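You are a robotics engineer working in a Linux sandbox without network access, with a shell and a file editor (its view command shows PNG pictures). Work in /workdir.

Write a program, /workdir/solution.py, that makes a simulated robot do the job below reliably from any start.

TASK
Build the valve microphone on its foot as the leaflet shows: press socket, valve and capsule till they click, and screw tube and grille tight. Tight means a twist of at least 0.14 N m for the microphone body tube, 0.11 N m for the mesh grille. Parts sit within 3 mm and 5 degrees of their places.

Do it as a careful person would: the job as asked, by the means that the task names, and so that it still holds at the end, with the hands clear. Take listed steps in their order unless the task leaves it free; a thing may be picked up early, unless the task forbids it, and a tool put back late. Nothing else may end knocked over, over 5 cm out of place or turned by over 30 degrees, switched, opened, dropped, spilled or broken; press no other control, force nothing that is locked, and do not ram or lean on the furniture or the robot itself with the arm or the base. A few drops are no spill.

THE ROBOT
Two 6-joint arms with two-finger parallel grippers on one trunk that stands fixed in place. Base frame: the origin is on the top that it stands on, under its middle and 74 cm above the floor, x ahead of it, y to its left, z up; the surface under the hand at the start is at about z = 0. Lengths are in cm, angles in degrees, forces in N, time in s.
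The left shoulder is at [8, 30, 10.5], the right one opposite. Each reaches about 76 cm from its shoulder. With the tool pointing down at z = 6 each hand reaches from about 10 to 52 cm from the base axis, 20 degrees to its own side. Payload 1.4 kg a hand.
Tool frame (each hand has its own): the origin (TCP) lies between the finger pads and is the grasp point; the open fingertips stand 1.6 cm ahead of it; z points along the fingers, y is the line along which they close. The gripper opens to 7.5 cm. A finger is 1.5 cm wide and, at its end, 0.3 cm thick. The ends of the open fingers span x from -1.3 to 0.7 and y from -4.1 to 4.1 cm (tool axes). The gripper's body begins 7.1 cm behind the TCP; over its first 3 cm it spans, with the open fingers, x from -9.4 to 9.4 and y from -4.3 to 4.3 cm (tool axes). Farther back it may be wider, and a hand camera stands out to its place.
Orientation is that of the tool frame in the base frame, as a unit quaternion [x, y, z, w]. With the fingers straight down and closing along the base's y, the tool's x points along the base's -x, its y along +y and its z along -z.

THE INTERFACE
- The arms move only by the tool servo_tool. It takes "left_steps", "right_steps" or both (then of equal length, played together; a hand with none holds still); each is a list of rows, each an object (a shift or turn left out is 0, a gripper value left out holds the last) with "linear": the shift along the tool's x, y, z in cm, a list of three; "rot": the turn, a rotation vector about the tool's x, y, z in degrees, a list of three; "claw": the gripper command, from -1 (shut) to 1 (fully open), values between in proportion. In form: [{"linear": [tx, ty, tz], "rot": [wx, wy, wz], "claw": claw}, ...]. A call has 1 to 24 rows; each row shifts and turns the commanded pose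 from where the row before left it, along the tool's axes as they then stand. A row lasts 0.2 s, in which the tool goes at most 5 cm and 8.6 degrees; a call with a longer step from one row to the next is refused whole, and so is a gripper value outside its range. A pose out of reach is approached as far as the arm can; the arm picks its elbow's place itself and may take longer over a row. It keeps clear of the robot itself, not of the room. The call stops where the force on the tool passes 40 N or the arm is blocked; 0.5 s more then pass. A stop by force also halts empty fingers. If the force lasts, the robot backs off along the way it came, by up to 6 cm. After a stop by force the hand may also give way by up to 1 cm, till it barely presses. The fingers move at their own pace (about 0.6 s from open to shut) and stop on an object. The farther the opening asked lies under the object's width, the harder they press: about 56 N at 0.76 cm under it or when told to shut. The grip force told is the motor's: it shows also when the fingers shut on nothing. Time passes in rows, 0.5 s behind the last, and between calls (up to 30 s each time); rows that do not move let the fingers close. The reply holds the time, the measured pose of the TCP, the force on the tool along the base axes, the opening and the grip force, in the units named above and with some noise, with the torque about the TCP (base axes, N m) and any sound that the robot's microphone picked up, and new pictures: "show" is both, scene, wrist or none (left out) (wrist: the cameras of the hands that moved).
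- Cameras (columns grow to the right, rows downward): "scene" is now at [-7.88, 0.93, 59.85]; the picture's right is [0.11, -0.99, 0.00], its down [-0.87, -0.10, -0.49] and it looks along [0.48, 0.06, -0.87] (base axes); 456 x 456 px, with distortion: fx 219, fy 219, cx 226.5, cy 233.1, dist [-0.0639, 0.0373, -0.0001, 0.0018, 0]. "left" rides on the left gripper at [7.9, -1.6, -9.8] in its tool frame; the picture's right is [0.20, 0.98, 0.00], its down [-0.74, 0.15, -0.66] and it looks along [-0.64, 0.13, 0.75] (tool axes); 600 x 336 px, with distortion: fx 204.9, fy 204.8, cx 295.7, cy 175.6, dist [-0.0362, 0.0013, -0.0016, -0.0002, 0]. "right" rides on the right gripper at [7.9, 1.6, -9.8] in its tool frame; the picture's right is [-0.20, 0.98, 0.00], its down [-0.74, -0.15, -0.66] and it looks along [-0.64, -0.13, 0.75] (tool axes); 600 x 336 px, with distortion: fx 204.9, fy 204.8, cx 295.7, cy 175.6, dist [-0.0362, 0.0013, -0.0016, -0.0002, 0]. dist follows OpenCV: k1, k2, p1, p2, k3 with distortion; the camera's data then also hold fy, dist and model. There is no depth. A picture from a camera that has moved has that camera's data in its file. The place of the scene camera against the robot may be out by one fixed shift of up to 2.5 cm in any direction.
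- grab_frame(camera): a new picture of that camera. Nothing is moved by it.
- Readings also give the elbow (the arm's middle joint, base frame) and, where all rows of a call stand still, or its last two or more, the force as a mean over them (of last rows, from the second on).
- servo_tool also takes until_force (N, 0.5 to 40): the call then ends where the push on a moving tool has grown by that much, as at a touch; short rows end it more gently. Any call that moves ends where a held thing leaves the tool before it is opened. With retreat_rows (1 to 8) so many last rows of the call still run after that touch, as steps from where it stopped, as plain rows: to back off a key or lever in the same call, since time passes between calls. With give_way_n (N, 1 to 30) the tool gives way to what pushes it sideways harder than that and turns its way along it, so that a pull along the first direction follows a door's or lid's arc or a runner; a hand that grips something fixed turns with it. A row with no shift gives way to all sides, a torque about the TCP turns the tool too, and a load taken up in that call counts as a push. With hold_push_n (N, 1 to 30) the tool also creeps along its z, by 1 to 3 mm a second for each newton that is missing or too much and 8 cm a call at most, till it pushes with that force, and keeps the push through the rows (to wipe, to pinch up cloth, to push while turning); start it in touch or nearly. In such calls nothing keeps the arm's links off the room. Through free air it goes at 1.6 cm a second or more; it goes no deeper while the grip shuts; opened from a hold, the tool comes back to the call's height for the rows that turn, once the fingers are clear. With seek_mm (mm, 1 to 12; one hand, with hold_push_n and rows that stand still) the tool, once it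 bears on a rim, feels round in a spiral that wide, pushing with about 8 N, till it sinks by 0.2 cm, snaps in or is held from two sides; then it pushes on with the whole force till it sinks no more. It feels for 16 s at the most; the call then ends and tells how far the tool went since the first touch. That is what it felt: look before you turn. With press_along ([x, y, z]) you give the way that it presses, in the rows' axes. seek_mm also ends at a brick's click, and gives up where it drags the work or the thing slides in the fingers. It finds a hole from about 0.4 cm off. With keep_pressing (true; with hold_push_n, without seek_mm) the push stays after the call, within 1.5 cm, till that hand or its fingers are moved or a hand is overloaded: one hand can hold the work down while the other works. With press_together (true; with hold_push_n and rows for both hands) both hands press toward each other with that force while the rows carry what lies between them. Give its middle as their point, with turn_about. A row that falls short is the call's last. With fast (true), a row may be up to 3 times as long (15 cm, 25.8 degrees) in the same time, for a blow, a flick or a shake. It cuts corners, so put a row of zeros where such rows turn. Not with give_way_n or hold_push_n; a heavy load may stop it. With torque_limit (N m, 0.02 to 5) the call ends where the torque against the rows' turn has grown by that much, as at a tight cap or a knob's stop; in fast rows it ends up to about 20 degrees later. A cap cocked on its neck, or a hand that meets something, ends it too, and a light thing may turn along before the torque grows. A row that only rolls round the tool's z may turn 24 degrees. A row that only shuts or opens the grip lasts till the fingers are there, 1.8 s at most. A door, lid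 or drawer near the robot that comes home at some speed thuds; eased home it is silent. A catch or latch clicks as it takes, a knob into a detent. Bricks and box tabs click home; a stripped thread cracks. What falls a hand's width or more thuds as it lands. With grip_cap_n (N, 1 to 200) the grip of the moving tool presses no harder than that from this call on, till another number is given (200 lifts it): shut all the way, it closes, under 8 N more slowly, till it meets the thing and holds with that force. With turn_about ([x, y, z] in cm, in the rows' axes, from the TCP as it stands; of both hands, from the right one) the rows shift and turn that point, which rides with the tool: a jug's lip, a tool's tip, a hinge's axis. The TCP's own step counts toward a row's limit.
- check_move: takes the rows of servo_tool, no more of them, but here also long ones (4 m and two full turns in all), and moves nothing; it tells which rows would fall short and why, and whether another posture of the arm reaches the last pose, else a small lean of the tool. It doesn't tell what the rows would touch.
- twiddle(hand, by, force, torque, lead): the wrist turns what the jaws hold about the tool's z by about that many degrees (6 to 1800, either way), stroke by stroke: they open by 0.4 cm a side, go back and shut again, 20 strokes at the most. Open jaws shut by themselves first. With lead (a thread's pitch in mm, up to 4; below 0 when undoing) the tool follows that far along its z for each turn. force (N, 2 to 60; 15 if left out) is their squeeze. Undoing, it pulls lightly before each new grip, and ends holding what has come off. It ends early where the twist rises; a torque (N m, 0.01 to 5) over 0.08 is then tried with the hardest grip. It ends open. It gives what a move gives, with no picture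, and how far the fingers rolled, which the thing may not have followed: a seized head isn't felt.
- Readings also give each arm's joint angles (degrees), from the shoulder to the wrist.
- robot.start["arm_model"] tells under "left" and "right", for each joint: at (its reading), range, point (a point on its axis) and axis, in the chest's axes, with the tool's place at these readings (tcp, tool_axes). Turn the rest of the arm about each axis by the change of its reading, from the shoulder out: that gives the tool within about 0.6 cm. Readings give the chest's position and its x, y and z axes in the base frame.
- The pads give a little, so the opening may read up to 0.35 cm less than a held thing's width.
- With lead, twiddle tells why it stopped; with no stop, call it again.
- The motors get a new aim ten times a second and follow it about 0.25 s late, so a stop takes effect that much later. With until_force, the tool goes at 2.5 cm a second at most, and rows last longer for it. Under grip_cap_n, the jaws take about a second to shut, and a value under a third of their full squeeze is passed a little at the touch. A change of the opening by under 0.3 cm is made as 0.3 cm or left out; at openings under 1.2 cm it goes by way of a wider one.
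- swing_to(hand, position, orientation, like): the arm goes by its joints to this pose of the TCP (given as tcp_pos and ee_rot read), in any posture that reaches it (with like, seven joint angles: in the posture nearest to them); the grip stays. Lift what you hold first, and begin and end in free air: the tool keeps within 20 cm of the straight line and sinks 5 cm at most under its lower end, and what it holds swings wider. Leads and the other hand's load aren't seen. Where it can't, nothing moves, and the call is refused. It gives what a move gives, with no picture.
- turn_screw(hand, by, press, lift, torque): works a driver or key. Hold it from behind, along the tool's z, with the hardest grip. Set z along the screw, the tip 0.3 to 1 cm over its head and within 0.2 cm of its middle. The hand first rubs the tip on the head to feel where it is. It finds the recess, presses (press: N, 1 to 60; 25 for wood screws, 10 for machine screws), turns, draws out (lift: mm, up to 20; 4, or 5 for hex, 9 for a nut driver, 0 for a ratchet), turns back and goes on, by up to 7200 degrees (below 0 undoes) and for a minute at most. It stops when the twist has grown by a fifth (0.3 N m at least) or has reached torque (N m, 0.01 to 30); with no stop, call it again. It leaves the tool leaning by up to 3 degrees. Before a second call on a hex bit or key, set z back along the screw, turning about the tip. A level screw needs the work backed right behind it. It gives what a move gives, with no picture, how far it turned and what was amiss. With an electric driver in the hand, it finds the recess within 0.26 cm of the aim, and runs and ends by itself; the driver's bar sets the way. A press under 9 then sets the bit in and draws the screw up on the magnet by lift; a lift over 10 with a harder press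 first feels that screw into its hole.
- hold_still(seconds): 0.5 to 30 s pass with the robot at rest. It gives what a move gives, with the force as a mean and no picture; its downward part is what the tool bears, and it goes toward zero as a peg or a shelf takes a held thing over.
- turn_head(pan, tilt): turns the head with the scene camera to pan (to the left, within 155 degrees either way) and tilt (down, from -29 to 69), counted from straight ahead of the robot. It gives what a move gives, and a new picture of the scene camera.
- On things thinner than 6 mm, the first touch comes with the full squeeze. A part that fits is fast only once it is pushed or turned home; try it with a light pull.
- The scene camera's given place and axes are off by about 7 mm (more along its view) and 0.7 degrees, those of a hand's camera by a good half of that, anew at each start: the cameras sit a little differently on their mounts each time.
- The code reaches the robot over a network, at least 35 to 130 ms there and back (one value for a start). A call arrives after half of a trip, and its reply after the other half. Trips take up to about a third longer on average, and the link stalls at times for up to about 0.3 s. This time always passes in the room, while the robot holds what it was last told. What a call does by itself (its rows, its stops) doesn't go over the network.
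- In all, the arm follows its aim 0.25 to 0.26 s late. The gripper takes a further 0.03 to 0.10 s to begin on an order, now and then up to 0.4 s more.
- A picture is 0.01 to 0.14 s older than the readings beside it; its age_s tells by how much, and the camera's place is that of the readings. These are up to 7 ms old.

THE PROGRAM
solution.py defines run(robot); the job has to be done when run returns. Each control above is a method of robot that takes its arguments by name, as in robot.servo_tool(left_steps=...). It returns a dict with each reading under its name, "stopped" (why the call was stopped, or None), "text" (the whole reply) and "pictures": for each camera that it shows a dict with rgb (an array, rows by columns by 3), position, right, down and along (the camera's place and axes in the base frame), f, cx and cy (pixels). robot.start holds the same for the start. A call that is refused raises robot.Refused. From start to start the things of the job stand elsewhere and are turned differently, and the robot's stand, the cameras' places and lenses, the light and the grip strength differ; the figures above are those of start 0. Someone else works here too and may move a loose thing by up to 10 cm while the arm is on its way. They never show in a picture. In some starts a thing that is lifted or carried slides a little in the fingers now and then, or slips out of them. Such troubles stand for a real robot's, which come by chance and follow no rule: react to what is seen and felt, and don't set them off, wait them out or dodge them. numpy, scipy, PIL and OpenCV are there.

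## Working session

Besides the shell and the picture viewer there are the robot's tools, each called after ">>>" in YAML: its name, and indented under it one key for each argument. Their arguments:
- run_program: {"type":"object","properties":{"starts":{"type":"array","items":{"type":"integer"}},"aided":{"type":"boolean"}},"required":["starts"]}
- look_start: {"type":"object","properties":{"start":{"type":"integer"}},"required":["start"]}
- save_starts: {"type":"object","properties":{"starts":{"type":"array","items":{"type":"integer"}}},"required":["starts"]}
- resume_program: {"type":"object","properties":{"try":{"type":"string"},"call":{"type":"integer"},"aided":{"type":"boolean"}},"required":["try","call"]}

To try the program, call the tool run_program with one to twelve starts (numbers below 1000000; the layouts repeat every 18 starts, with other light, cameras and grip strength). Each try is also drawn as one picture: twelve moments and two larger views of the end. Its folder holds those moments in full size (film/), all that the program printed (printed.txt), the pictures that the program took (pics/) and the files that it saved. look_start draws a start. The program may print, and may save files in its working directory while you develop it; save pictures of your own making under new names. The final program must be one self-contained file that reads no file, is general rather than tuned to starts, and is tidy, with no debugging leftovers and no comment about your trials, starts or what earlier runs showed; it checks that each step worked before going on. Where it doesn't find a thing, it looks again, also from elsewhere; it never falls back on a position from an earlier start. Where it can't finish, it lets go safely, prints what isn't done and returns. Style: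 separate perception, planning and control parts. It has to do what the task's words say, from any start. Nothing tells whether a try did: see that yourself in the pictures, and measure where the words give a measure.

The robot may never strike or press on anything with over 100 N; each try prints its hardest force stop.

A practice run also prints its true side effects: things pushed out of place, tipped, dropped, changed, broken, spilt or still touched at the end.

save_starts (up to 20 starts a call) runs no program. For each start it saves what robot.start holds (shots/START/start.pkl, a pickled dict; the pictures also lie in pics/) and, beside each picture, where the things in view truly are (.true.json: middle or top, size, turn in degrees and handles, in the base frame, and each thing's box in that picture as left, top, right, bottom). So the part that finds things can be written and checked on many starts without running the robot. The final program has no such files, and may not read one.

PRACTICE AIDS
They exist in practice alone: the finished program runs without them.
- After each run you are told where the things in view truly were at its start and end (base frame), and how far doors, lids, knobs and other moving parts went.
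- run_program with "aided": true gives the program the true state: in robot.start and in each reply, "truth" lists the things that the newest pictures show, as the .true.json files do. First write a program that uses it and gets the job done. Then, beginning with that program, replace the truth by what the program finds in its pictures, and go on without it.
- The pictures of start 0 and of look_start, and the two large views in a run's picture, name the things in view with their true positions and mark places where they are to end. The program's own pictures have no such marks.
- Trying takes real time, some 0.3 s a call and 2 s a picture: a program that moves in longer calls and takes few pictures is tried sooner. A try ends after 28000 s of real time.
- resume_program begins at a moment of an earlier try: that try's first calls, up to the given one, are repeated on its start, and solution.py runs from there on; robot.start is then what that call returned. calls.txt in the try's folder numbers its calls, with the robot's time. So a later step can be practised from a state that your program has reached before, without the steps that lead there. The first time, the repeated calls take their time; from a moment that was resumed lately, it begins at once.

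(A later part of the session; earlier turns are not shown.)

```bash
cd /workdir/dev/src; cat d_arm.py e_find.py
```

```text
# ======================================================================================================
# Planning: the arms' reach
# ======================================================================================================

MIDDLE_POSTURE = np.array([0.0, 0, 105, 60, 90, 0])
BACKLASH = np.array([0.19, 0.04, 0.02, 0.05, 0.1, 0.11])


class Arm:
    """One arm's joints and links. Its errors (joint zeros, joint gains, base pose, tool pose) are learnt from looks."""

    def __init__(self, model, chest):
        self.real = [i for i, axis in enumerate(model["axis"]) if norm(axis) > 0.5]
        self.home = np.array(model["at"])[self.real]
        self.limits = np.array(model["range"])[self.real]
        self.limits[1:5] = self.limits[1:5].clip([[-26], [-180], [-180], [15]], [[180], [144], [180], [165]])
        self.points = np.array(model["point"])[self.real] + chest
        self.axes = unit(np.array(model["axis"])[self.real])
        self.tool = pose(np.array(model["tcp"]) + chest, nearest_rotation(np.array(model["tool_axes"]).T))
        self.side = np.sign(self.points[0, 1])
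        self.base = self.points[0] * [1, 1, 0]
        self._cross = np.array([cross_matrix(axis) for axis in self.axes])
        shoulder, elbow, wrist, knuckle = self.points[1:5]
        outward = unit(wrist - elbow)
        links = [(1, shoulder + s * (elbow - shoulder), 4.5) for s in np.linspace(0.5, 1, 4)]
        links += [(2, elbow + s * (wrist - elbow) + 2.5 * (1 - s) * np.cross(outward, Y), 5.5 - 1.5 * s)
                  for s in np.linspace(0, 1, 7)]
        links += [(3, (wrist + knuckle) / 2 + [2, 0, 0], 3.2), (3, knuckle + [1.5, 0, 0], 3.5)]
        self._links = [np.array(column) for column in zip(*links)]
        self.set_errors(np.zeros(24))
        root = np.diag(np.r_[0.4, 0.4, 0.4, 2.8, 1.8, 2.8, [0.002] * 6, [0.4] * 3, [0.55] * 3, [0.1] * 3, [0.3] * 3])
        root[12:15, :6] = -self.jacobians(self.home)[1][0, :3] @ root[:6, :6]
        self.covariance = root @ root.T

    def set_errors(self, errors):
        self.errors = errors
        self._base_error = nudged(pose(self.base), errors[12:18]) @ pose(-self.base)
        self._tool = self.tool @ nudged(np.eye(4), errors[18:])

    def error_twists(self, q):
        """The tool's twist for a unit of each error."""
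        tools, J = self.jacobians(q)
        base = np.eye(6)
        base[:3, 3:] = -np.radians(cross_matrix(tools[0, :3, 3] - self.base))
        return np.hstack([J[0], J[0] * (q - MIDDLE_POSTURE), base, np.kron(np.eye(2), tools[0, :3, :3])])

    def _motions(self, q):
        """For each posture and joint, the motion of what follows that joint from the home posture."""
        q = np.atleast_2d(q)
        angles = np.radians(q + self.errors[:6] + self.errors[6:12] * (q - MIDDLE_POSTURE) - self.home)[..., None, None]
        R = np.eye(3) + np.sin(angles) * self._cross + (1 - np.cos(angles)) * (self._cross @ self._cross)
        T = np.tile(np.eye(4), (len(R), 6, 1, 1))
        T[..., :3, :3] = R
        T[..., :3, 3] = self.points - np.einsum("njab,jb->nja", R, self.points)
        T[:, 0] = self._base_error @ T[:, 0]
        for joint in range(1, 6):
            T[:, joint] = T[:, joint - 1] @ T[:, joint]
        return T

    def forward(self, q):
        tools = self._motions(q)[:, 5] @ self._tool
        return tools if np.ndim(q) > 1 else tools[0]

    def jacobians(self, q):
        """The tool's poses and their twists for a degree of each joint."""
        T = self._motions(q)
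        tools = T[:, 5] @ self._tool
        axes = np.einsum("njab,jb->nja", T[..., :3, :3], self.axes)
        points = np.einsum("njab,jb->nja", T[..., :3, :3], self.points) + T[..., :3, 3]
        linear = np.radians(np.cross(axes, tools[:, None, :3, 3] - points))
        return tools, np.concatenate([linear, axes], -1).transpose(0, 2, 1)

    def inverse(self, targets, seed=None):
        """Postures for a stack of tool poses, and the least room to a joint limit (negative if out of reach)."""
        targets = np.asarray(targets).reshape(-1, 4, 4)
        q = np.array(np.broadcast_to(self._seed(targets) if seed is None else seed, (len(targets), 6)))
        scale, misses = np.array([1, 1, 1, 0.25, 0.25, 0.25]), np.ones(len(q))
        for _ in range(30):
            busy = np.flatnonzero(misses > 1e-3)
            if not len(busy):
                break
            tools, J = self.jacobians(q[busy])
            turn = rotvec(targets[busy, :3, :3] @ tools[:, :3, :3].transpose(0, 2, 1))
            error = np.hstack([targets[busy, :3, 3] - tools[:, :3, 3], turn]) * scale
            misses[busy] = np.abs(error).max(1)
            J = J * scale[:, None]
            Jt = J.transpose(0, 2, 1)
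            step = np.linalg.solve(Jt @ J + 2e-4 * np.eye(6), Jt @ error[..., None])[..., 0]
            q[busy] += step * np.minimum(1, 25 / np.abs(step).max(1, keepdims=True).clip(1e-9))
            q[:, 5] = (q[:, 5] + 180) % 360 - 180
            q[:, :5] = q[:, :5].clip(self.limits[:5, 0] - 12, self.limits[:5, 1] + 12)
        return q, np.where(misses < 0.02, self.room(q), -90.0)

    def _seed(self, targets):
        q = np.tile([0.0, 10, 95, 60, 90, 0], (len(targets), 1))
        wrists = targets[:, :3, 3] - 4.4 * targets[:, :3, 0] - 16 * targets[:, :3, 2] - self.base
        q[:, 0] = np.degrees(np.arctan2(wrists[:, 1], wrists[:, 0])) * self.axes[0, 2]
        return q

    def room(self, q):
        return np.minimum(q - self.limits[:, 0], self.limits[:, 1] - q).min(-1)

    def balls(self, q):
        """Balls that cover the links and the gripper's body: middles for each posture, and radii."""
        joints, middles, radii = self._links
        T = self._motions(q)
        links = np.einsum("nkab,kb->nka", T[:, joints, :3, :3], middles) + T[..., :3, 3][:, joints]
        body = np.vstack([HAND_BALLS, CAMERA_BALL * [1, self.side, 1, 1]])
        return np.concatenate([links, carried(T[:, 5] @ self._tool, body[:, :3])], 1), np.r_[radii, body[:, 3]]


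def finger_points(width):
    finger = FINGER_POINTS + [0, width / 2, 0]
    return np.vstack([finger, finger * [1, -1, 1]])
# ======================================================================================================
# Perception: searching for a part
# ======================================================================================================

TILTS = np.array([along(0 * Z, axis) for axis in [Z, -Z] + [heading(angle) for angle in range(0, 360, 15)]])
IN_HAND = np.array([0.2, 0.03, 0.2, 0.5, 4, 0.5])
ON_FOOT = np.array([0.2, 0.2, 0.3, 4, 4, 0])


def is_lying(T):
    return bool(abs(T[2, 2]) < 0.6)


class Find(collections.namedtuple("Find", "score colour edges share local doubt")):
    """A pose for a part: how well colours and edges bear it out, and how much of it is in sight."""

    @property
    def sure(self):
        return self.colour > 0.4 and self.edges > 0.27 and self.share > 0.2

    @property
    def refuted(self):
        return self.share > 0.3 and (self.colour < 0.1 or self.edges < 0.16)


class Search:
    """Looks for one part in some canvases: first by colour over many poses, then by the edges of the best few."""

    def __init__(self, scene, part, canvases, frame=np.eye(4)):
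        self.scene, self.part, self.solid, self.canvases, self.frame = scene, part, part.solid, canvases, frame
        self.half = Z * self.solid.length / 2
        self.rng = np.random.default_rng(0)

    def weigh(self, poses, fineness):
        spacing = np.sqrt(self.solid.radius * self.solid.length) / fineness
        poses = self.frame @ poses @ self.part.squash
        return np.array([canvas.weigh(self.part.name, poses, spacing) for canvas in self.canvases])

    def judge(self, local, doubt, edges):
        each = self.weigh(local[None], 6)[..., 0]
        total, share = Weights(*each.sum(0)), (each[:, 2] / each[:, 3].clip(1e-9)).max()
        colour = total.evidence / max(total.most, 1e-9)
        T = self.frame @ local
        unusual = 0.5 * (T[2, 2] < -0.6) + 0.2 * (is_lying(T) and self.part.name not in ("tube", "valve"))
        sight = np.sqrt(total.seen / (2 * self.solid.radius * self.solid.length))
        return Find((3 * colour + 10 * (edges - 0.25) - unusual) * sight, colour, edges, share, local, doubt)

    def fit(self, local, doubt):
        guess = Guess(local, self.part.spread(local, doubt), Guess(self.frame))
        item = Item(self.solid, guess, self.part.squash)
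        sightings = [(canvas.view, item, canvas.blockers(self.part.name)) for canvas in self.canvases]
        edges = adjust(sightings, (6, 3, 2, 2))[item][0]
        find = self.judge(guess.local, doubt, edges)
        return find._replace(score=find.score - 0.02 * guess.steps @ guess.steps)

    def _with_twins(self, finds):
        """The best find, after the long parts have also been tried a little farther along and the other way round."""
        best = max(finds, key=lambda find: find.score, default=None)
        if best and self.part.name in ("tube", "valve"):
            twins = [best.local @ pose(Z * shift) for shift in (-0.6, 0.6)]
            twins += [best.local @ pose(Z * (self.solid.length + shift), rot(180 * X)) for shift in (-0.6, 0, 0.6)]
            best = max([best] + [self.fit(twin, best.doubt) for twin in twins], key=lambda find: find.score)
        return best

    def in_hand(self, local):
        """The best pose between the fingers for a part that may have slid there."""
        twists = self.rng.normal(size=(300, 6)) * [0.6, 0, 0.7, 0, 10, 0] @ self.part.spread(local, np.ones(6)).T
        poses = np.array([nudged(local, twist) for twist in twists])
        ranked = poses[np.argsort(-self.weigh(poses, 4).sum(0)[0])[[0, 1, 2, 5, 9]]]
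        return self._with_twins([self.fit(start, IN_HAND) for start in [local, *ranked]])

    def at_rest(self, around, within):
        """The best resting pose within so much of a place, or None."""
        spots, finds = self._spots(around, within), []
        if len(spots):
            poses = self._resting(spots)
            scores = np.where(self._free(poses), self.weigh(poses, 1.8).sum(0)[0], -np.inf)
            finds = [self.fit(T, self._doubt(T)) for T in map(self._polished, self._candidates(poses, scores))]
        best = self._with_twins(finds)
        finds = [self.fit(T, ON_FOOT) for T in self.scene.places_on_foot(self.part)] + [best] * bool(best)
        return max(finds, key=lambda find: find.score, default=None)

    def _spots(self, around, within):
        """Places whose colour in the canvases speaks most for the part."""
        step = min(self.solid.radius / 2.5, 1.2)
        spots = around * [1, 1, 0] + np.mgrid[-within:within:step, -within:within:step, :1].reshape(3, -1).T
        spots = spots[self.scene.on_table(spots) & (norm((spots - around)[:, :2]) < within)]
        on_board = apply(inv(self.scene.board), spots) + Z
        spots = spots[(LEAFLET.distance(on_board) > 0) & (BESIDE_BOARD.distance(on_board) > -3)]
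        votes = []
        for height in (min(self.solid.radius, self.half[2]), self.half[2]):
            points = spots + Z * (self.scene.ground(spots, self.part) + height)[:, None]
            votes.append(sum(canvas.evidence(self.part.name, points, self.solid.colours)[0]
                             * np.minimum(30 / norm(points - canvas.view.eye), 2) for canvas in self.canvases))
        return spots[np.argsort(-np.max(votes, axis=0))[:140]]

    def _settled(self, poses, middles):
        """The poses with their middles over these places, let down till they rest on something."""
        rim = np.array([heading(angle) for angle in range(0, 360, 15)])
        hull = [Z * height + rim * radius for radius, low, high in self.solid.bulk for height in (low, high)]
        poses = poses.copy()
        poses[:, :3, 3] = middles - poses[:, :3, :3] @ self.half
        points = carried(poses, np.vstack(hull + [0 * Z]))
        poses[:, 2, 3] += (self.scene.ground(points, self.part) - points[..., 2]).max(1)
        return poses

    def _resting(self, spots):
        """The ways in which the part may rest at these places: standing, lying, or leaning over the board's edge."""
        tilts = TILTS[:1] if self.part.name == "foot" else TILTS
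        poses, middles = [np.tile(tilts, (len(spots), 1, 1))], [np.repeat(spots, len(tilts), 0)]
        on_board = apply(inv(self.scene.board), spots)
        for axis, lean in itertools.product((0, 1), (10, 20)):
            near = np.abs(np.abs(on_board[:, axis]) - BOARD_HALF[axis]) < self.solid.radius
            outward = np.sign(on_board[near, axis, None]) * self.scene.board[:3, axis]
            poses.append(np.reshape([along(0 * Z, Z + way * np.tan(np.radians(lean))) for way in outward], (-1, 4, 4)))
            middles.append(spots[near])
        return self._settled(np.concatenate(poses), np.concatenate(middles))

    def _free(self, poses):
        middles, free = carried(poses, self.half[None])[:, 0], np.ones(len(poses), bool)
        for other in self.scene.standing():
            if self.part not in (other, other.bearer):
                free &= np.all([cylinder_distance(middles, *cylinder) > 0.1 for cylinder in other.cylinders()], axis=0)
        return free

    def _candidates(self, poses, scores):
        """At each of the best few places, the best pose that stands, leans, is upside down, or lies either way."""
        middles, axes, kept = carried(poses, self.half[None])[:, 0], poses[:, :3, 2], []
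        least, up = 0.4 * max(scores.max(), 0), axes[:, 2]
        for _ in range(3):
            if scores.max() > least:
                here = norm(middles - middles[scores.argmax()]) < max(self.solid.radius, self.half[2]) + 0.5
                lying = here & (np.abs(up) < 0.6)
                way = axes @ axes[np.where(lying, scores, -np.inf).argmax()]
                for kind in (here & (up > 0.999), here & (up > 0.6) & (up < 0.999), here & (up < -0.6),
                             lying & (way > 0.7), lying & (way < -0.7), lying & (np.abs(way) < 0.7)):
                    if (scores[kind] > least).any():
                        kept.append(poses[kind][scores[kind].argmax()])
                scores = np.where(here, -np.inf, scores)
        return kept

    def _polished(self, T):
        """The best of some resting poses close to this one."""
        for spread in (1.0, 0.4):
            shifts, turns = self.rng.normal(size=(2, 30, 3)) * spread * (np.arange(30)[:, None] > 0)
            poses = np.array([pose(rotation=rot(turn * Z * 7 * is_lying(T))) @ T for turn in turns])
            poses = self._settled(poses, apply(T, self.half) + shifts * min(self.solid.radius / 4, 0.6))
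            T = poses[self.weigh(poses, 3).sum(0)[0].argmax()]
        return T

    def _doubt(self, T):
        """How far a resting pose may be off, along and about the scene's axes."""
        rim = apply(T, self.half) + (self.solid.radius + 0.3) * np.array([X, Y, -X, -Y])
        flat = np.ptp(self.scene.ground(np.vstack([rim, apply(T, [0 * Z, 2 * self.half])]), self.part)) == 0
        tilt = 0.4 if flat else 6
        return np.array([0.4, 0.4, 0.04 if flat else 0.3, tilt, tilt, 8 * is_lying(T)])
```

```bash
cd /workdir/dev/src; cat e_scene.py
```

```text
# ======================================================================================================
# Perception: where the board, the parts and the hands are
# ======================================================================================================

LARGEST_FIRST = ("foot", "tube", "foam", "grille", "socket", "capsule", "transformer", "valve")
UNREST_IN_HAND = np.array([0.05, 0.01, 0.05, 0.1, 0.7, 0.1])


def camera_pose(picture):
    axes = np.column_stack([picture["right"], picture["down"], picture["along"]])
    return pose(picture["position"], nearest_rotation(axes))


class Shot:
    """A picture, and how the hands stood when it was taken."""

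    def __init__(self, camera, picture, hands):
        self.picture = picture
        self.hand = next((hand for hand in hands if hand.name == camera), None)
        self.stances = {hand: (hand.posture, hand.width) for hand in hands}


class Part:
    """A part of the kit. Its pose is kept in the frame of its bearer: a hand, the foot, or else the scene."""

    def __init__(self, name):
        self.name, self.solid, self.done, self.edges = name, SOLIDS[name], False, 0
        self.local = self.bearer = self.covariance = self.unrest = self.last_seen = None

    @property
    def held(self):
        return self.bearer is not None and not isinstance(self.bearer, Part)

    @property
    def known(self):
        return self.bearer.known if isinstance(self.bearer, Part) else self.local is not None

    @property
    def T(self):
        return self.bearer.T @ self.local if self.bearer else self.local

    @property
    def middle(self):
        return apply(self.T, Z * self.solid.length / 2)

    @property
    def squash(self):
        """How the fingers narrow the foam while they hold it, in its own axes."""
        squash = np.eye(4)
        if self.name == "foam" and self.held:
            squash[:3, :3] -= np.outer(*[self.local[1, :3]] * 2) * max(1 - self.bearer.width / 2 / self.solid.radius, 0)
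        return squash

    def spread(self, local, sigmas):
        """Twists of so much along and about the bearer's axes, turning about the part's middle."""
        twists = np.eye(6)
        twists[:3, 3:] = np.radians(cross_matrix(local[:3, 2] * self.solid.length / 2))
        return twists * sigmas

    def put(self, local, bearer, doubt, unrest=None):
        """Sets the pose, how far off it may be, and how far it may change from one look to the next."""
        if self.local is not None and bearer is self.bearer:
            local = pose(local[:3, 3], rot(turn_between(self.local[:3, 2], local[:3, 2])) @ self.local[:3, :3])
        self.local, self.bearer, self.edges = local, bearer, 0
        if unrest is None:
            unrest = UNREST_IN_HAND if self.held else np.divide(doubt, 6)
        self.covariance, self.unrest = (s @ s.T for s in (self.spread(local, doubt), self.spread(local, unrest)))

    def lose(self):
        self.last_seen, self.local, self.bearer = self.middle, None, None

    def cylinders(self):
        T = self.T
        return [(apply(T, Z * low), T[:3, 2], radius, high - low) for radius, low, high in self.solid.bulk]


class Scene:
    """What is known of the work place. Its frame is fixed to the board as the head's camera first shows it."""

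    def __init__(self, hands):
        self.hands = hands
        self.parts = {name: Part(name) for name in SOLIDS}
        self.foot = self.parts["foot"]
        self.board, self.origin, self.head_error = pose(), np.zeros(3), np.zeros(6)
        self.canvas = None

    def standing(self):
        """The parts whose place is known and that are in no hand."""
        return [part for part in self.parts.values() if part.known and not part.held]

    def lost(self):
        return [self.parts[name] for name in LARGEST_FIRST if self.parts[name].local is None]

    def load_of(self, hand):
        return next((part for part in self.parts.values() if part.bearer is hand), None)

    def on_table(self, points):
        """Whether the points lie over the table, in front of the robot's own feet."""
        x, y = np.moveaxis((points - self.origin)[..., :2], -1, 0)
        inside = (np.abs(apply(inv(self.board), points)[..., :2]) < TABLE_HALF).all(-1)
        return inside & (x > np.select([np.abs(y) < 7, np.abs(y) > 18], [6.5, 11.5], 0))

    def ground(self, points, part):
        """The height of what the part would rest on under each point: the table, the board or the foot's plate."""
        heights = BOARD_TOP * (np.abs(apply(inv(self.board), points))[..., :2] < BOARD_HALF[:2]).all(-1)
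        if part is self.foot or not self.foot.known:
            return heights
        radii, tops = self.foot.solid.corners[3:1:-1].T
        plate = np.interp(norm((points - self.foot.T[:3, 3])[..., :2]), radii, tops, right=-9)
        return np.maximum(heights, plate + self.foot.T[2, 3])

    def places_on_foot(self, part):
        """Where the part would be if it is the next to go on and has landed on what is built."""
        if not self.foot.known or part.name != next((name for name in FITS if not self.parts[name].done), None):
            return []
        fit = FITS[part.name]
        return [self.foot.T @ pose(Z * height) for height in sorted({fit.seat, fit.rest, fit.mouths[-1]})]

    def find_board(self, shot):
        camera = Guess(camera_pose(shot.picture), np.diag([0.05, 0.05, 1.6, 0.7, 0.7, 0.05]))
        view = self._view(shot, camera)
        xs, ys = np.arange(0, 60, 0.5), np.arange(-55, 65, 0.5)
        ground = np.stack([*np.meshgrid(xs, ys, indexing="ij"), np.full((len(xs), len(ys)), BOARD_TOP)], -1)
        hue = blueness(view.colours(view.project(ground)))
        hidden = np.any([thing.hides(ground.reshape(-1, 3), view.eye) for thing in view.blockers], axis=0)
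        votes = np.tanh(10 * (hue - 0.04)) * (view.shows(ground) & ~hidden.reshape(hue.shape))
        tried = []
        for yaw in range(-16, 17, 2):
            patch = np.stack([*np.mgrid[-20:20.1:0.5, -38:38.1:0.5]], -1) @ rot([0, 0, yaw])[:2, :2]
            sums = cv2.filter2D(votes, -1, (np.abs(patch) < FELT_HALF[:2]).all(-1).astype(float),
                                borderType=cv2.BORDER_CONSTANT)
            tried.append((sums.max(), yaw, ground.reshape(-1, 3)[sums.argmax()] * [1, 1, 0]))
        score, yaw, middle = max(tried, key=lambda entry: entry[0])
        felt = Felt(Guess(pose(middle, rot([0, 0, yaw])), np.diag([2.0, 2, 0, 0, 0, 3])))
        support = adjust([(view, felt, view.blockers)], (14, 8, 4, 2))[felt][0]
        self.board, self.head_error = felt.guess.T, camera.spread @ camera.steps
        return support > 0.25

    def calibrate(self, shots):
        """Learns where each hand's camera sits from its fingers, then each arm's errors from the felt's outline."""
        for hand in self.hands:
            own = [shot for shot in shots if shot.hand is hand]
            self._find_mount(hand, own)
            hand.arm.covariance[12:18, 12:18] += np.diag([1.6, 1.6, 0, 0, 0, 0.9]) ** 2
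            for shot in own:
                self.locate(shot)
        shifts = [hand.arm.forward(hand.arm.home) - hand.motors.forward(hand.arm.home) for hand in self.hands]
        self.origin = np.mean(shifts, axis=0)[:3, 3] * [1, 1, 0]

    @staticmethod
    def _find_mount(hand, shots):
        spread = np.kron(np.eye(2), hand.mount[:3, :3]) @ np.diag([0.25, 0.25, 0.5, 0.25, 0.25, 0.25])
        tried = []
        for start in ((0, 0, 0), (0, 0, 1.5), (0, 0, -1.5), (0, 1.5, 0), (0, -1.5, 0), (1.5, 0, 0), (-1.5, 0, 0)):
            mount = Guess(hand.mount, spread)
            mount.move_to(np.r_[start, 0, 0, 0])
            sightings = [(View(shot.picture, mount), Fingers(Guess(pose()), shot.stances[hand][1]), []) for shot in shots]
            tried.append((sum(suit for suit, _ in adjust(sightings, (14, 8, 4, 2)).values()), mount.T))
        hand.mount = max(tried, key=lambda entry: entry[0])[1]

    def _view(self, shot, camera):
        """The view of a shot, with the robot's own parts as what may hide things."""
        view = View(shot.picture, camera)
        view.blockers = []
        for hand, (posture, width) in shot.stances.items():
            if hand is shot.hand:
                view.blockers.append(Fingers(camera.parent, width))
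            else:
                middles, radii = hand.arm.balls(posture)
                fingers = apply(hand.arm.forward(posture), finger_points(width)[::3])
                view.blockers.append(Balls(np.vstack([middles[0], fingers]), np.r_[radii, 0 * fingers[:, 0]] + 1.0))
        return view

    def view(self, shot, drift=0.1):
        """The view of a shot as the arm's errors, or the head's, are known now. The joints may have drifted since."""
        hand = shot.hand
        if hand is None:
            camera = nudged(camera_pose(shot.picture), self.head_error)
            return self._view(shot, Guess(camera, np.diag([3, 3, 3, 3, 3, 3]) * drift))
        posture = shot.stances[hand][0]
        root = root_of(hand.arm.covariance + np.diag(np.r_[[drift] * 6, [0] * 12, [drift / 5] * 3, [0] * 3]) ** 2)
        tool = Guess(hand.arm.forward(posture), hand.arm.error_twists(posture) @ root)
        tool.root = root
        return self._view(shot, Guess(hand.mount, FIXED, tool))

    def landmarks(self):
        return [Felt(Guess(self.board)), Item(RING, Guess(self.board @ pose(RING_PLACE)))]

    def locate(self, shot):
        """Learns the arm's errors from the felt's outline alone, starting from several guesses."""
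        tried, rng = [], np.random.default_rng(0)
        for attempt in range(8):
            view, felt = self.view(shot), Felt(Guess(self.board))
            tool = view.guess.parent
            doubt = np.sqrt(np.trace(tool.covariance[3:, 3:]))
            tool.move_to(rng.normal(size=len(tool.steps)) * (attempt > 0))
            suit, amount = adjust([(view, felt, view.blockers)], (40, 25, 14, 8, 4, 2) if doubt > 1.5 else (14, 8, 4, 2))[felt]
            tried.append((suit * amount - tool.steps @ tool.steps, tool))
            if suit > 0.5 and amount > 100:
                break
        score, tool = max(tried, key=lambda entry: entry[0])
        if score > 25:
            self._learn(shot.hand.arm, tool)
        return score

    @staticmethod
    def _learn(arm, tool):
        arm.set_errors(arm.errors + tool.root @ tool.steps)
        arm.covariance = tool.root @ tool.doubt @ tool.root.T

    def _fit(self, shot, reaches):
        """Fits the camera and the known parts to a shot: its view, an item for each part, and each item's support."""
        view, items = self.view(shot), {}
        guesses = {hand: Guess(hand.arm.forward(posture), np.diag([0.2, 0.2, 0.2, 0.6, 0.6, 0.6]))
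                   for hand, (posture, _) in shot.stances.items()}
        guesses.update({shot.hand: view.guess.parent, None: None})
        for part in self.parts.values():
            if part.known:
                guesses[part] = Guess(part.local, root_of(part.covariance + part.unrest), guesses[part.bearer])
                items[part] = Item(part.solid, guesses[part], part.squash)
        blockers = view.blockers + list(items.values())
        support = adjust([(view, item, blockers) for item in self.landmarks() + list(items.values())], reaches)
        return view, items, {part: support[item][0] for part, item in items.items()}

    def _canvas(self, view, items):
        canvas = Canvas(view, self)
        canvas.add("ring", self.landmarks()[1])
        for part, item in items.items():
            canvas.add(part.name, item)
        return canvas

    def canvas_of(self, shot):
        return self._canvas(*self._fit(shot, (4, 2))[:2])

    def seek(self, part, canvases, everywhere):
        """Searches the canvases for a lost part, near where it was last seen or all over the table."""
        near = part.last_seen is not None and not everywhere
        find = Search(self, part, canvases).at_rest(*((part.last_seen, 14) if near else (self.board[:3, 3], 60)))
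        if find and find.sure:
            part.put(find.local, None, find.doubt)
            for canvas in canvases:
                canvas.add(part.name, Item(part.solid, Guess(part.T)))
        return part.known

    def _check(self, part, item, edges, canvas, closely):
        """Checks that a part is where it was fitted, and searches for it if in doubt. Tells whether it has changed."""
        search = Search(self, part, [canvas], item.guess.parent.T if part.held else pose())
        here = search.judge(item.guess.local if part.held else item.guess.T, None, edges)
        steady = here.sure and not (part.held and edges < 0.8 * part.edges)
        if here.share < 0.3 or (steady and not closely):
            return False
        find = search.in_hand(part.local) if part.held else search.at_rest(item.middle, 3 if here.sure else 13)
        if find and (find.sure or part.held) and find.score > 1.05 * here.score + 0.6:
            part.put(find.local, part.bearer if part.held else None, find.doubt)
            return True
        if here.refuted and not part.held:
            part.lose()
            return True
        return False

    def look(self, shot, closely=()):
        """Corrects the arm's errors and the parts' poses by one picture. Returns the parts that have changed place."""
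        view, items, support = self._fit(shot, (8, 4, 2, 2))
        self.canvas, changed = self._canvas(view, items), []
        for part in (self.parts[name] for name in LARGEST_FIRST):
            if part.known and not part.done and part.bearer is not (shot.hand.other if shot.hand else False):
                if (shot.hand or not part.held) and self._check(part, items[part], support[part], self.canvas, part in closely):
                    changed.append(part)
                    view, items, support = self._fit(shot, (8, 4, 2, 2))
                    self.canvas = self._canvas(view, items)
        if shot.hand:
            self._learn(shot.hand.arm, view.guess.parent)
            for part, item in items.items():
                part.local, part.covariance, part.edges = item.guess.local, item.guess.covariance, support[part]
        return changed
```

```bash
cd /workdir/dev/src; cat f_plan.py f_plan2.py
```

```text
# ======================================================================================================
# Planning: clearance and paths
# ======================================================================================================

PARKED = np.array([-35.0, -12, 90, 75, 90, 0])


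class Room:
    """What one hand has to keep clear of, with its fingers at some opening and with what it carries."""

    def __init__(self, scene, hand, width, load=None, leave_out=(), other_arm=True):
        self.arm, self.scene = hand.arm, scene
        self.points = finger_points(width) if load is None else np.vstack([finger_points(width), load])
        self.cylinders = [cylinder for part in scene.standing() if part not in leave_out for cylinder in part.cylinders()]
        self.cylinders.append((apply(scene.board, RING_PLACE), Z, RING.radius, RING.length))
        self.cylinders.append((scene.origin, Z, 6.5, 70))
        other = hand.other
        posture = other.posture if other_arm else PARKED
        middles, radii = other.arm.balls(posture)
        fingers = apply(other.arm.forward(posture), finger_points(other.width)[::3])
        self.other_arm = Balls(np.vstack([middles[0], fingers]), np.r_[radii, np.ones(len(fingers))] + 1.5)

    def _distance(self, points):
        on_board = apply(inv(self.scene.board), points)
        distances = [points[..., 2], box_distance(on_board, pose(), BOARD_HALF + Z * BOARD_TOP)]
        distances += [fixture.distance(on_board) for fixture in self.scene.fixtures]
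        distances += [cylinder_distance(points, *cylinder) for cylinder in self.cylinders]
        return np.min(distances, axis=0)

    def clearance(self, postures):
        """For each posture, the least gap of the fingers and the load, or of the rest less an allowance."""
        postures = np.atleast_2d(postures)
        points = carried(self.arm.forward(postures), self.points)
        middles, radii = self.arm.balls(postures)
        own_base = cylinder_distance(middles[:, 11:], self.arm.base, Z, 6.0, 15.0) - radii[11:]
        bulk = np.minimum(self._distance(middles), self.other_arm.distance(middles)) - radii
        fine = np.minimum(self._distance(points).min(1), self.other_arm.distance(points[:, ::3]).min(1))
        return np.minimum(fine, np.minimum(bulk.min(1), own_base.min(1)) - 0.6)

    def passable(self, start, end, margin):
        """Whether the straight way between two postures keeps the margin, or at least that of its ends."""
        line = np.linspace(start, end, int(np.abs(end - start).max() / 2) + 3)
        if len(line) > 12 and self.clearance(line[3:-3:4]).min() < -3:
            return False
        gaps = self.clearance(line)
        steps = np.arange(len(line))
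        return bool((gaps >= np.minimum(margin, np.minimum(gaps[0] + 0.1 * steps, gaps[-1] + 0.1 * steps[::-1]) - 0.15)).all())

    def route(self, start, goal, rng, margin=1.8):
        """Postures from start to goal with a free straight way between each two, or None."""
        if self.passable(start, goal, margin):
            return [start, goal]
        trees = [[start]], [[goal]]
        for attempt in range(260):
            grown, met = trees[attempt % 2], trees[1 - attempt % 2]
            way = grown[rng.integers(len(grown)) if attempt > 30 else 0]
            spread = min(3 + attempt / 6, 22) * np.array([1, 0.7, 0.7, 1.2, 1, 1.5])
            step = rng.uniform(0, 0.4) * (met[0][0] - way[-1]) + rng.normal(0, spread) + rng.uniform() * np.array([0, -12, -22, 0, 0, 0])
            via = np.clip(way[-1] + step, self.arm.limits[:, 0] + 3, self.arm.limits[:, 1] - 3)
            if self.clearance(via)[0] < margin or not self.passable(way[-1], via, margin):
                continue
            grown.append(way + [via])
            for rest in [met[0]] + sorted(met[1:], key=lambda other: norm(other[-1] - via))[:3]:
                if self.passable(via, rest[-1], margin):
                    joined = grown[-1] + rest[::-1]
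                    return self._shortened(joined[::-1] if attempt % 2 else joined, margin)
        return None

    def _shortened(self, way, margin):
        for skip in range(len(way) - 1, 1, -1):
            for first in range(len(way) - skip):
                if self.passable(way[first], way[first + skip], margin):
                    return self._shortened(way[:first + 1] + way[first + skip:], margin)
        return way


def pointing(yaw, pitch):
    """The tool turned from straight down so that its camera looks toward the yaw, its fingers pitched that way."""
    return rot([0, 0, yaw]) @ rot([0, -pitch, 0]) @ DOWN


def choose_viewpoint(hand, room, spots, wanted, rng):
    """The posture whose camera best shows the spots that are still wanted, and how well it shows each of them."""
    postures = rng.uniform([-50, -25, 50, 20, 55, -110], [85, 30, 140, 86, 125, 110], (3000, 6))
    tools = hand.arm.forward(postures)
    seen = carried(np.linalg.inv(tools @ hand.mount), spots)
    framed = (np.abs(seen[..., :2]) < seen[..., 2:] * [1.25, 0.72]).all(-1)
    rays = spots - (tools @ hand.mount)[:, None, :3, 3]
    shown = framed * np.minimum(24 / norm(rays), 1) ** 2 * np.minimum(-1.3 * unit(rays)[..., 2], 1)
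    ranked = np.argsort(-shown @ wanted)[:1000]
    ranked = ranked[room.clearance(postures[ranked]) > 2.2][:40]
    if not len(ranked):
        return None, np.zeros(len(spots))
    fingers = Fingers(Guess(pose()), hand.width)
    shown = shown[ranked] * [~fingers.hides(apply(inv(T), spots), hand.mount[:3, 3]) for T in tools[ranked]]
    best = np.argmax(shown @ wanted)
    return postures[ranked[best]], shown[best]
# ======================================================================================================
# Planning: grasps
# ======================================================================================================

APPROACH = 4.5
SPINS = np.array([pose(rotation=rot([0, 0, angle])) for angle in range(0, 360, 10)])

Transfer = collections.namedtuple("Transfer", "score hand grasp approach arrival goal")


def opening_for(part):
    return min(FITS[part.name].width + 2.0, FULL_OPENING)


def grasp_of(part, pitch, lying):
    """The part's pose in the tool, with the fingers pitched so much from its axis."""
    fit = FITS[part.name]
    depth = max(1.6 - fit.width / 4, 0.4) if lying else 0.9
    R = pointing(0, pitch).T
    return pose(Z * depth - R[:, 2] * fit.hold[lying], R)


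def load_points(part, grasp):
    """Points round the part's bulk, in the tool's axes."""
    ring = np.array([heading(angle) for angle in range(0, 360, 45)])
    return apply(grasp, np.vstack([ring * radius + Z * height for radius, low, high in part.solid.bulk
                                   for height in np.linspace(low, high, int((high - low) / 2.5) + 2)]))


def rated(room, tools, lift):
    """Rates tool poses by reach and clearance, as they are and lifted. Also gives the lifted postures."""
    good = np.flatnonzero(tools[:, 2, 2] < -0.15)
    postures, reach, gaps = np.zeros((len(tools), 6)), np.full(len(tools), 20.0), np.ones(len(tools))
    for raised in (False, True):
        if len(good):
            postures[good], spare = room.arm.inverse(pose(Z * lift * raised) @ tools[good], postures[good] if raised else None)
            reach[good] = np.minimum(reach[good], spare)
            good = good[spare > 2]
        if len(good):
            gaps[good] = np.minimum(gaps[good], room.clearance(postures[good]))
            good = good[gaps[good] > 0.12]
    scores = np.full(len(tools), -np.inf)
    scores[good] = -4 / reach[good] - 0.15 / gaps[good] - 0.3 * (postures[good, 5] / 110) ** 2
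    return scores, postures


def level_hold(tools, lying):
    """Whether each tool comes from above, its fingers side by side if the part lies."""
    return (tools[:, 2, 2] < -0.5) & (np.abs(tools[:, 2, 1]) < (0.18 if lying else 1))


def rate_putting(scene, hand, part, grasp, goal, lift):
    room = Room(scene, hand, FITS[part.name].width + 1.0, leave_out=[part], other_arm=False)
    tools = goal @ SPINS @ inv(grasp)
    scores, arrivals = rated(room, tools[level_hold(tools, True)] if is_lying(goal) else tools, lift)
    if not len(scores):
        return -np.inf, None
    pitch = np.degrees(np.arctan2(-grasp[0, 2], -grasp[2, 2]))
    awkward = 0 if is_lying(goal) else ((pitch - 12) / 70) ** 2 + (pitch < -10)
    return scores.max() - awkward, arrivals[scores.argmax()]


def plan_transfer(scene, part, goal, lift, hands):
    """The best way for one hand to take the part and bring it, from so much above, to the goal pose."""
    found, lying = [], is_lying(part.T)
    for hand, pitch in itertools.product(hands, range(-144, 145, 8)):
        held = grasp_of(part, pitch, lying) @ SPINS
        held = held[level_hold(part.T @ np.linalg.inv(held), lying)]
        if len(held):
            room = Room(scene, hand, opening_for(part), leave_out=[part], other_arm=False)
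            scores, approaches = rated(room, part.T @ np.linalg.inv(held), APPROACH)
            best = scores.argmax()
            if scores[best] > -np.inf:
                score, arrival = rate_putting(scene, hand, part, held[best], goal, lift)
                found.append(Transfer(scores[best] + score, hand, held[best], approaches[best], arrival, goal))
    return max((plan for plan in found if plan.score > -np.inf), key=lambda plan: plan.score, default=None)


def resting_places(scene, part, lying):
    """Poses for the part on the board, well clear of the other things, with how clear they are."""
    spots = apply(scene.board, [(x, y, BOARD_TOP) for x in np.arange(-8, 8.1, 2) for y in np.arange(-28, 28.1, 2.0)])
    radius, length = part.solid.radius, part.solid.length
    if lying:
        places = np.array([along(spot + Z * radius - heading(yaw) * length / 2, heading(yaw))
                           for spot in spots for yaw in range(0, 360, 20)])
    else:
        places = np.array([pose(spot) for spot in spots])
    core = carried(places, np.linspace(0 * Z, length * Z, 5))
    cylinders = Room(scene, scene.hands[0], 0, leave_out=[part]).cylinders
    gaps = np.min([cylinder_distance(core, *cylinder).min(1) for cylinder in cylinders], axis=0) - radius
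    gaps = np.minimum(gaps, (FELT_HALF[:2] - np.abs(apply(inv(scene.board), core)[..., :2])).min((1, 2)) - 0.5)
    return places[gaps > 1.5], gaps[gaps > 1.5]


def plan_relay(scene, part, goal, lift, hands):
    """A transfer that lays the part down again where it can be taken well for the goal, scored as that second take."""
    lying = part.name == "valve" or (is_lying(part.T) and part.name == "tube") or part.T[2, 2] < -0.6
    places, gaps = resting_places(scene, part, lying)
    options = []
    for hand, pitch in itertools.product(hands, (48, 56, 64) if lying else (16, 32)):
        grasp = grasp_of(part, pitch, lying)
        score, _ = rate_putting(scene, hand, part, grasp, goal, lift)
        if score > -np.inf and len(places):
            turns = [np.arctan2(-T[2, 1], -T[2, 0]) if lying else np.arctan2(*(T[:3, 3] - hand.arm.base)[1::-1]) for T in places]
            spins = np.array([pose(rotation=rot([0, 0, np.degrees(turn)])) for turn in turns])
            room = Room(scene, hand, opening_for(part), leave_out=[part], other_arm=False)
            scores, _ = rated(room, places @ spins @ inv(grasp), APPROACH)
            options += zip(score + scores, -2 / gaps.clip(0, 5) - 0.01 * norm(places[:, :3, 3] - part.T[:3, 3]), places)
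    tried = []
    for score, _, place in sorted((option for option in options if option[0] > -np.inf), key=lambda o: -o[0] - o[1]):
        if len(tried) < 12 and all(norm(difference(place, other) / [5, 5, 5, 30, 30, 30]) > 1 for other in tried):
            tried.append(place)
            plan = plan_transfer(scene, part, place, APPROACH, hands)
            if plan and plan.score > -2.2 - 0.2 * len(tried):
                return plan._replace(score=score)
    return None


def aligned(tool, held, position, axis):
    """The tool's pose, turned as little as may be, that puts the held part at the position and along the axis."""
    T = tool @ held
    return pose(position, rot(turn_between(T[:3, 2], axis)) @ T[:3, :3]) @ inv(held)


Stroke = collections.namedtuple("Stroke", "score hand grasp turn approach")


def plan_stroke(scene, part, hands):
    """The best hold from above for turning a part on the foot clockwise, and how far one stroke can go."""
    found = []
    for hand, pitch in itertools.product(hands, range(0, 41, 8)):
        held = grasp_of(part, pitch, False) @ SPINS
        room = Room(scene, hand, opening_for(part), leave_out=[part], other_arm=False)
        scores, postures = rated(room, part.T @ np.linalg.inv(held), 0.5)
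        joined = np.abs(np.roll(postures, -1, 0) - postures).max(1) < 25
        for first, count in itertools.product(range(len(held)), (4, 6, 9, 12)):
            span = (first + np.arange(count + 1)) % len(held)
            if joined[span[:-1]].all():
                score = scores[span].min() + count / 8 - pitch / 25
                found.append(Stroke(score, hand, held[first], 10 * count, postures[first]))
    return max((plan for plan in found if plan.score > -np.inf), key=lambda plan: plan.score, default=None)
```

```bash
cd /workdir/dev/src; cat g_hand.py h_job.py
```

```text
# ======================================================================================================
# Control: the two hands
# ======================================================================================================

FULL_OPENING = 7.5
REST = {"linear": [0, 0, 0]}
STIFFNESS = np.array([80.0, 80, 80, 10, 10, 10])
SHOULDER = 1


class Trouble(Exception):
    """A step did not work out."""


class Body:
    """The robot and its latest reply."""

    def __init__(self, robot):
        self.robot, self.reply, self.clicks = robot, robot.start, 0
        self.left, self.right = self.hands = [Hand(self, name) for name in ("left", "right")]
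        self.left.other, self.right.other = self.right, self.left

    def call(self, control, **arguments):
        try:
            self.reply = getattr(self.robot, control)(**arguments)
        except self.robot.Refused as refusal:
            raise Trouble(f"the robot refused a call: {refusal}")
        self.clicks += any(line.startswith("heard") and ("snap" in line or "click" in line)
                           for line in self.reply["text"].splitlines())
        for hand in self.hands:
            hand.read(self.reply)
        return self.reply

    def shoot(self, camera):
        hand = next((hand for hand in self.hands if hand.name == camera), None)
        reply = hand.servo([REST], show="wrist") if hand else self.left.servo([REST], show="scene")
        return Shot(camera, reply["pictures"][camera], self.hands)


class Lag:
    """How far each joint stays behind its command: a sag, and friction against the way it last turned."""

    def __init__(self):
        self.values = np.column_stack([np.zeros(6), [0.4, 0.8, 0.75, 0.55, 0.55, 0.6]])
        self.covariance = np.tile(np.diag([0.3, 0.1]) ** 2, (6, 1, 1))

    def expected(self, ways):
        return self.values[:, 0] + ways * self.values[:, 1]

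    def doubt(self, sag):
        self.covariance[:, 0, 0] += np.square(sag)

    def learn(self, ways, lags):
        """Takes in the lags of the joints that have turned; a way of 0 says that one has not."""
        rows = np.column_stack([np.abs(ways), ways])
        spread = np.einsum("jab,jb->ja", self.covariance, rows)
        gains = spread / ((spread * rows).sum(1, keepdims=True) + 0.16 ** 2)
        self.values += gains * (lags - self.expected(ways))[:, None]
        self.covariance -= gains[:, :, None] * spread[:, None, :]


class Hand:
    """Moves one arm. It keeps track of its command, of the joints' lag and of where they stand in their play."""

    def __init__(self, body, name):
        start = body.robot.start
        self.body, self.name, self.other = body, name, None
        self.arm, self.motors = (Arm(start["arm_model"][name], np.array(start["chest position"])) for _ in range(2))
        self.q, self.play, self.lag = None, np.zeros(6), Lag()
        self.read(start)
        self.command = self.q
        self.mount = inv(self.motors.forward(self.q)) @ camera_pose(start["pictures"][name])

    def read(self, reply):
        told = pose(reply[self.name + "_tcp_pos"], Rotation.from_quat(reply[self.name + "_ee_rot"]).as_matrix())
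        angles = np.array(reply[self.name + "_joint angles"])[self.arm.real]
        tools, J = self.motors.jacobians(angles)
        weighted = J[0].T * [25, 25, 25, 0.5, 0.5, 0.5]
        q = angles + np.linalg.solve(weighted @ J[0] + np.eye(6), weighted @ difference(told, tools[0]))
        if self.q is not None:
            self.play = np.clip(self.play + q - self.q, -BACKLASH, BACKLASH)
        self.q, self.width = q, reply[self.name + "_width"]
        self.force, self.torque = np.array(reply[self.name + "_wrist_force"]), np.array(reply[self.name + "_torque"])

    @property
    def posture(self):
        return self.q - self.play

    @property
    def T(self):
        return self.arm.forward(self.posture)

    def servo(self, rows, **options):
        return self.body.call("servo_tool", **{self.name + "_steps": rows}, **options)

    def send(self, aims):
        """Sends the command through these joint angles, one set a row, and lets the arm settle."""
        tools = self.motors.forward(np.vstack([self.command, aims]))
        steps = [inv(a) @ b for a, b in zip(tools, tools[1:])]
        rows = [{"linear": step[:3, 3].tolist(), "rot": rotvec(step[:3, :3]).tolist()} for step in steps]
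        stopped = self.servo(rows + [REST])["stopped"]
        self.command = aims[-1]
        if stopped:
            self.command = self.q + self.lag.expected(0)
            self.lag.doubt(1.0)
            raise Trouble(f"the {self.name} arm was stopped: {stopped}")

    def follow(self, postures, free=True):
        """Runs through the postures, each joint led by its lag and play. Only in free air is the lag learnt."""
        aim, reached, ways = self.command, self.posture, np.zeros(6)
        for first in range(0, len(postures), 23):
            aims, before = [], self.q
            for posture in postures[first:first + 23]:
                turning = np.abs(posture - reached) > 0.1
                ways, reached = np.where(turning, np.sign(posture - reached), ways), np.where(turning, posture, reached)
                aim = np.where(turning, posture + ways * BACKLASH + self.lag.expected(ways), aim)
                aims.append(aim)
            self.send(aims)
            self.lag.doubt(0.03 + min(0.006 * np.abs(self.q - before).sum(), 0.3))
        if free:
            self.lag.learn(ways * (np.abs(self.q - before) > 0.1), self.command - self.q)

    def travel(self, way):
        """Goes along straight lines between postures, easing into and out of each."""
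        for start, end in zip(way, way[1:]):
            tools = self.arm.forward(np.linspace(start, end, 9))
            turn = sum(norm(difference(b, a)[3:]) for a, b in zip(tools, tools[1:]))
            length = norm(np.diff(tools[:, :3, 3], axis=0)).sum()
            count = int(max(length / 2.4, turn / 4.8, np.abs(end - start).max() / 5)) + 4
            pace = np.cumsum(np.minimum(np.minimum(np.arange(count) + 1, count - np.arange(count)), 3))
            self.follow(start + (end - start) * pace[:, None] / pace[-1])

    def postures_for(self, targets):
        postures, reach = self.arm.inverse(targets, self.posture)
        if reach.min() < -0.5:
            raise Trouble(f"the {self.name} hand cannot reach")
        return postures

    def glide(self, target, tolerance=0.15, tries=4, free=True):
        """Moves the tool straight to the target and corrects until its fingertips are within the tolerance."""
        for _ in range(tries):
            T = self.T
            twist = difference(target, T)
            if norm(twist[:3]) + 0.04 * norm(twist[3:]) < tolerance:
                break
            count = int(max(norm(twist[:3]) / 0.6, norm(twist[3:]) / 2.5)) + 1
            self.follow(self.postures_for([nudged(T, twist * (k + 1) / count) for k in range(count)]), free)

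    def _rates(self, point):
        """How a point that rides with the tool moves, and the tool turns, for a degree of each joint."""
        tools, J = self.arm.jacobians(self.posture)
        return J[0, :3] + np.cross(np.radians(J[0, 3:].T), point - tools[0, :3, 3]).T, J[0, 3:]

    def drop_by(self, point, depth, free=True):
        """Lowers a point that rides with the tool by the shoulder alone, so that the other joints stay where they stick."""
        turn = -depth / self._rates(point)[0][2, SHOULDER]
        self.follow(self.posture + np.outer([0.5, 1], np.eye(6)[SHOULDER] * turn), free)

    def miss(self, point, goal):
        """How far the point would pass beside the goal, were it lowered by the shoulder alone."""
        fall = self._rates(point)[0][:, SHOULDER]
        return (goal - point - fall * (goal - point)[2] / fall[2])[:2]

    def aim(self, held, goal, gap, tolerance):
        """Brings the underside of a held part the gap above the goal, on the way that drop_by takes to it.

        A joint that slips lands a little at random, so few are turned at a time, till the result is good.
        """
        for attempt in range(12):
            part = self.T @ held
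            point, (moves, turns) = part[:3, 3], self._rates(part[:3, 3])
            miss, height = self.miss(point, goal), point[2] - goal[2]
            if norm(miss) < tolerance * (1 + attempt / 12) and gap / 2 < height < 2 * gap:
                return
            sideways = moves[:2] - np.outer(moves[:2, SHOULDER], moves[2] / moves[2, SHOULDER])
            tilts = turns[:2] - np.outer(turns[:2, SHOULDER], moves[2] / moves[2, SHOULDER])
            effect, wanted = np.vstack([sideways, 0.035 * tilts]), np.r_[miss, 0.035 * turn_between(part[:3, 2], Z)[:2]]
            options = []
            for joints in itertools.chain(*(itertools.combinations((0, 2, 3, 4, 5), count) for count in (1, 2))):
                steps = np.zeros(6)
                steps[list(joints)] = np.linalg.lstsq(effect[:, joints], wanted, rcond=None)[0].clip(-3, 3)
                scatter = sum(((0.13 + BACKLASH[joint] / 3) * norm(sideways[:, joint])) ** 2 for joint in joints)
                options.append((norm(wanted - effect @ steps) ** 2 + scatter / 3, steps))
            steps = min(options, key=lambda option: option[0])[1] * (norm(miss) >= tolerance)
            rise = gap - height - moves[2] @ steps
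            steps[SHOULDER] = rise / moves[2, SHOULDER] * (abs(rise) > gap / 3)
            run_up = (np.abs(steps) < 0.35) * np.sign(steps) * 0.45 * np.where(moves[2] * steps > 0, 1, -1)
            run_up[SHOULDER] = 0
            self.follow(self.posture + np.array([steps + run_up] * 2 + [steps] * 2))

    def lean(self, target, force, point):
        """Holds the tool at the target while it presses with the force at the point, by winding up its joints."""
        posture = self.postures_for(target)[0]
        moves, _ = self._rates(point)
        torques = np.degrees(moves).T @ force / 100
        ways = np.tanh(np.degrees(torques / STIFFNESS) + posture - self.posture)
        aim = posture + self.play + self.lag.expected(ways) + np.degrees(torques / STIFFNESS)
        count = int(np.abs(aim - self.command).max() / 2) + 2
        self.send(np.linspace(self.command, aim, count + 1)[1:])

    def relax(self):
        """Takes the strain out of the joints."""
        self.lean(self.T, 0 * Z, self.T[:3, 3])

    def set_opening(self, width, force=200):
        self.servo([{"claw": float(np.clip(2 * width / FULL_OPENING - 1, -1, 1))}, REST], grip_cap_n=force)

    def shut(self, force):
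        self.servo([{"claw": -1}] + [REST] * 3, grip_cap_n=force)
        self.lag.doubt(np.array([0, 0.2, 0.2, 0.5, 0.4, 0.2]))
class Job:
    def __init__(self, robot):
        self.body = Body(robot)
        self.hands = self.body.hands
        self.scene = Scene(self.hands)
        self.rng = np.random.default_rng(0)

    def go(self, hand, posture, room):
        way = room.route(hand.posture, posture, self.rng)
        if way is None:
            raise Trouble(f"the {hand.name} arm finds no free way")
        hand.travel(way)

    def park(self, hand):
        if np.abs(hand.posture - PARKED).max() > 3:
            self.go(hand, PARKED, Room(self.scene, hand, hand.width))

    def survey(self):
        shots = [Shot(name, picture, self.hands) for name, picture in self.body.reply["pictures"].items()]
        self.scene.find_board(next(shot for shot in shots if shot.hand is None))
        for hand in self.hands:
            hand.travel([hand.posture, np.array([0, -10, 92, 80, 90, 0])])
        spots = apply(self.scene.board, [(x, y, 2.5) for x in range(-18, 13, 2) for y in range(-34, 35, 2)])
        wanted = np.ones(len(spots))
        for hand in self.hands:
            self.park(hand.other)
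            for _ in range(3):
                room = Room(self.scene, hand, hand.width)
                posture, shown = choose_viewpoint(hand, room, spots, wanted, self.rng)
                self.go(hand, posture, room)
                shots.append(self.body.shoot(hand.name))
                wanted *= 1 - 0.8 * shown
        self.park(hand)
        shots.append(self.body.shoot("scene"))
        self.scene.calibrate(shots)
        return shots

    def look(self, hand, *needed):
        missing = self.scene.look(self.body.shoot(hand.name))
        for part in needed:
            if part in missing:
                raise Trouble(f"the {part.name} is not where it was")

    def room(self, hand):
        held = [part for part in self.scene.parts.values() if part.bearer is hand]
        return Room(self.scene, hand, hand.width, load_points(held[0], held[0].local) if held else None)

    def take(self, part, plan):
        hand, fit = plan.hand, FITS[part.name]
        self.park(hand.other)
        hand.set_opening(opening_for(part))
        self.go(hand, plan.approach, self.room(hand))
        for height in (APPROACH, 1.5, 0):
            self.look(hand, part)
            hand.glide(shifted(part.T @ inv(plan.grasp), Z * height), 0.1 + 0.04 * height)
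        self.look(hand, part)
        hand.set_opening(5.35) if part.name == 'foam' else hand.shut(fit.grip)
        held = inv(hand.T) @ part.T
        contact = apply(held, Z * fit.hold[is_lying(part.T)])
        held = shifted(turned_about(held, contact, turn_between(held[:3, 2], held[:3, 2] * [1, 0, 1])), -Y * contact[1])
        part.put(held, hand, [0.15, 0.03, 0.15, 0.5, 3, 0.5], [0.05, 0.01, 0.05, 0.1, 0.7, 0.1])
        hand.glide(shifted(hand.T, Z * APPROACH), 0.5)
        self.look(hand, part)

    def hover(self, hand, part, place, height, tolerance):
        hand.glide(aligned(hand.T, part.local, place[:3, 3] + Z * height, place[:3, 2]), tolerance)

    def let_go(self, hand, part):
        hand.set_opening(min(hand.width + 1.4, FULL_OPENING))

    def back_off(self, hand):
        T = hand.T
        hand.glide(shifted(T, APPROACH * unit(Z * 0.3 - T[:3, 2])), 0.8)

    def lay_down(self, part, plan):
        hand = plan.hand
        self.go(hand, plan.arrival, self.room(hand))
        for height in (1.2, 0.05):
            self.look(hand, part)
            self.hover(hand, part, plan.goal, height, 0.12)
        self.let_go(hand, part)
        lying = is_lying(plan.goal)
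        part.put(plan.goal, None, [0.3, 0.3, 0.03, 0.3, 0.3, 3 * lying], [0.1, 0.1, 0, 0, 0, lying])
        self.back_off(hand)
```

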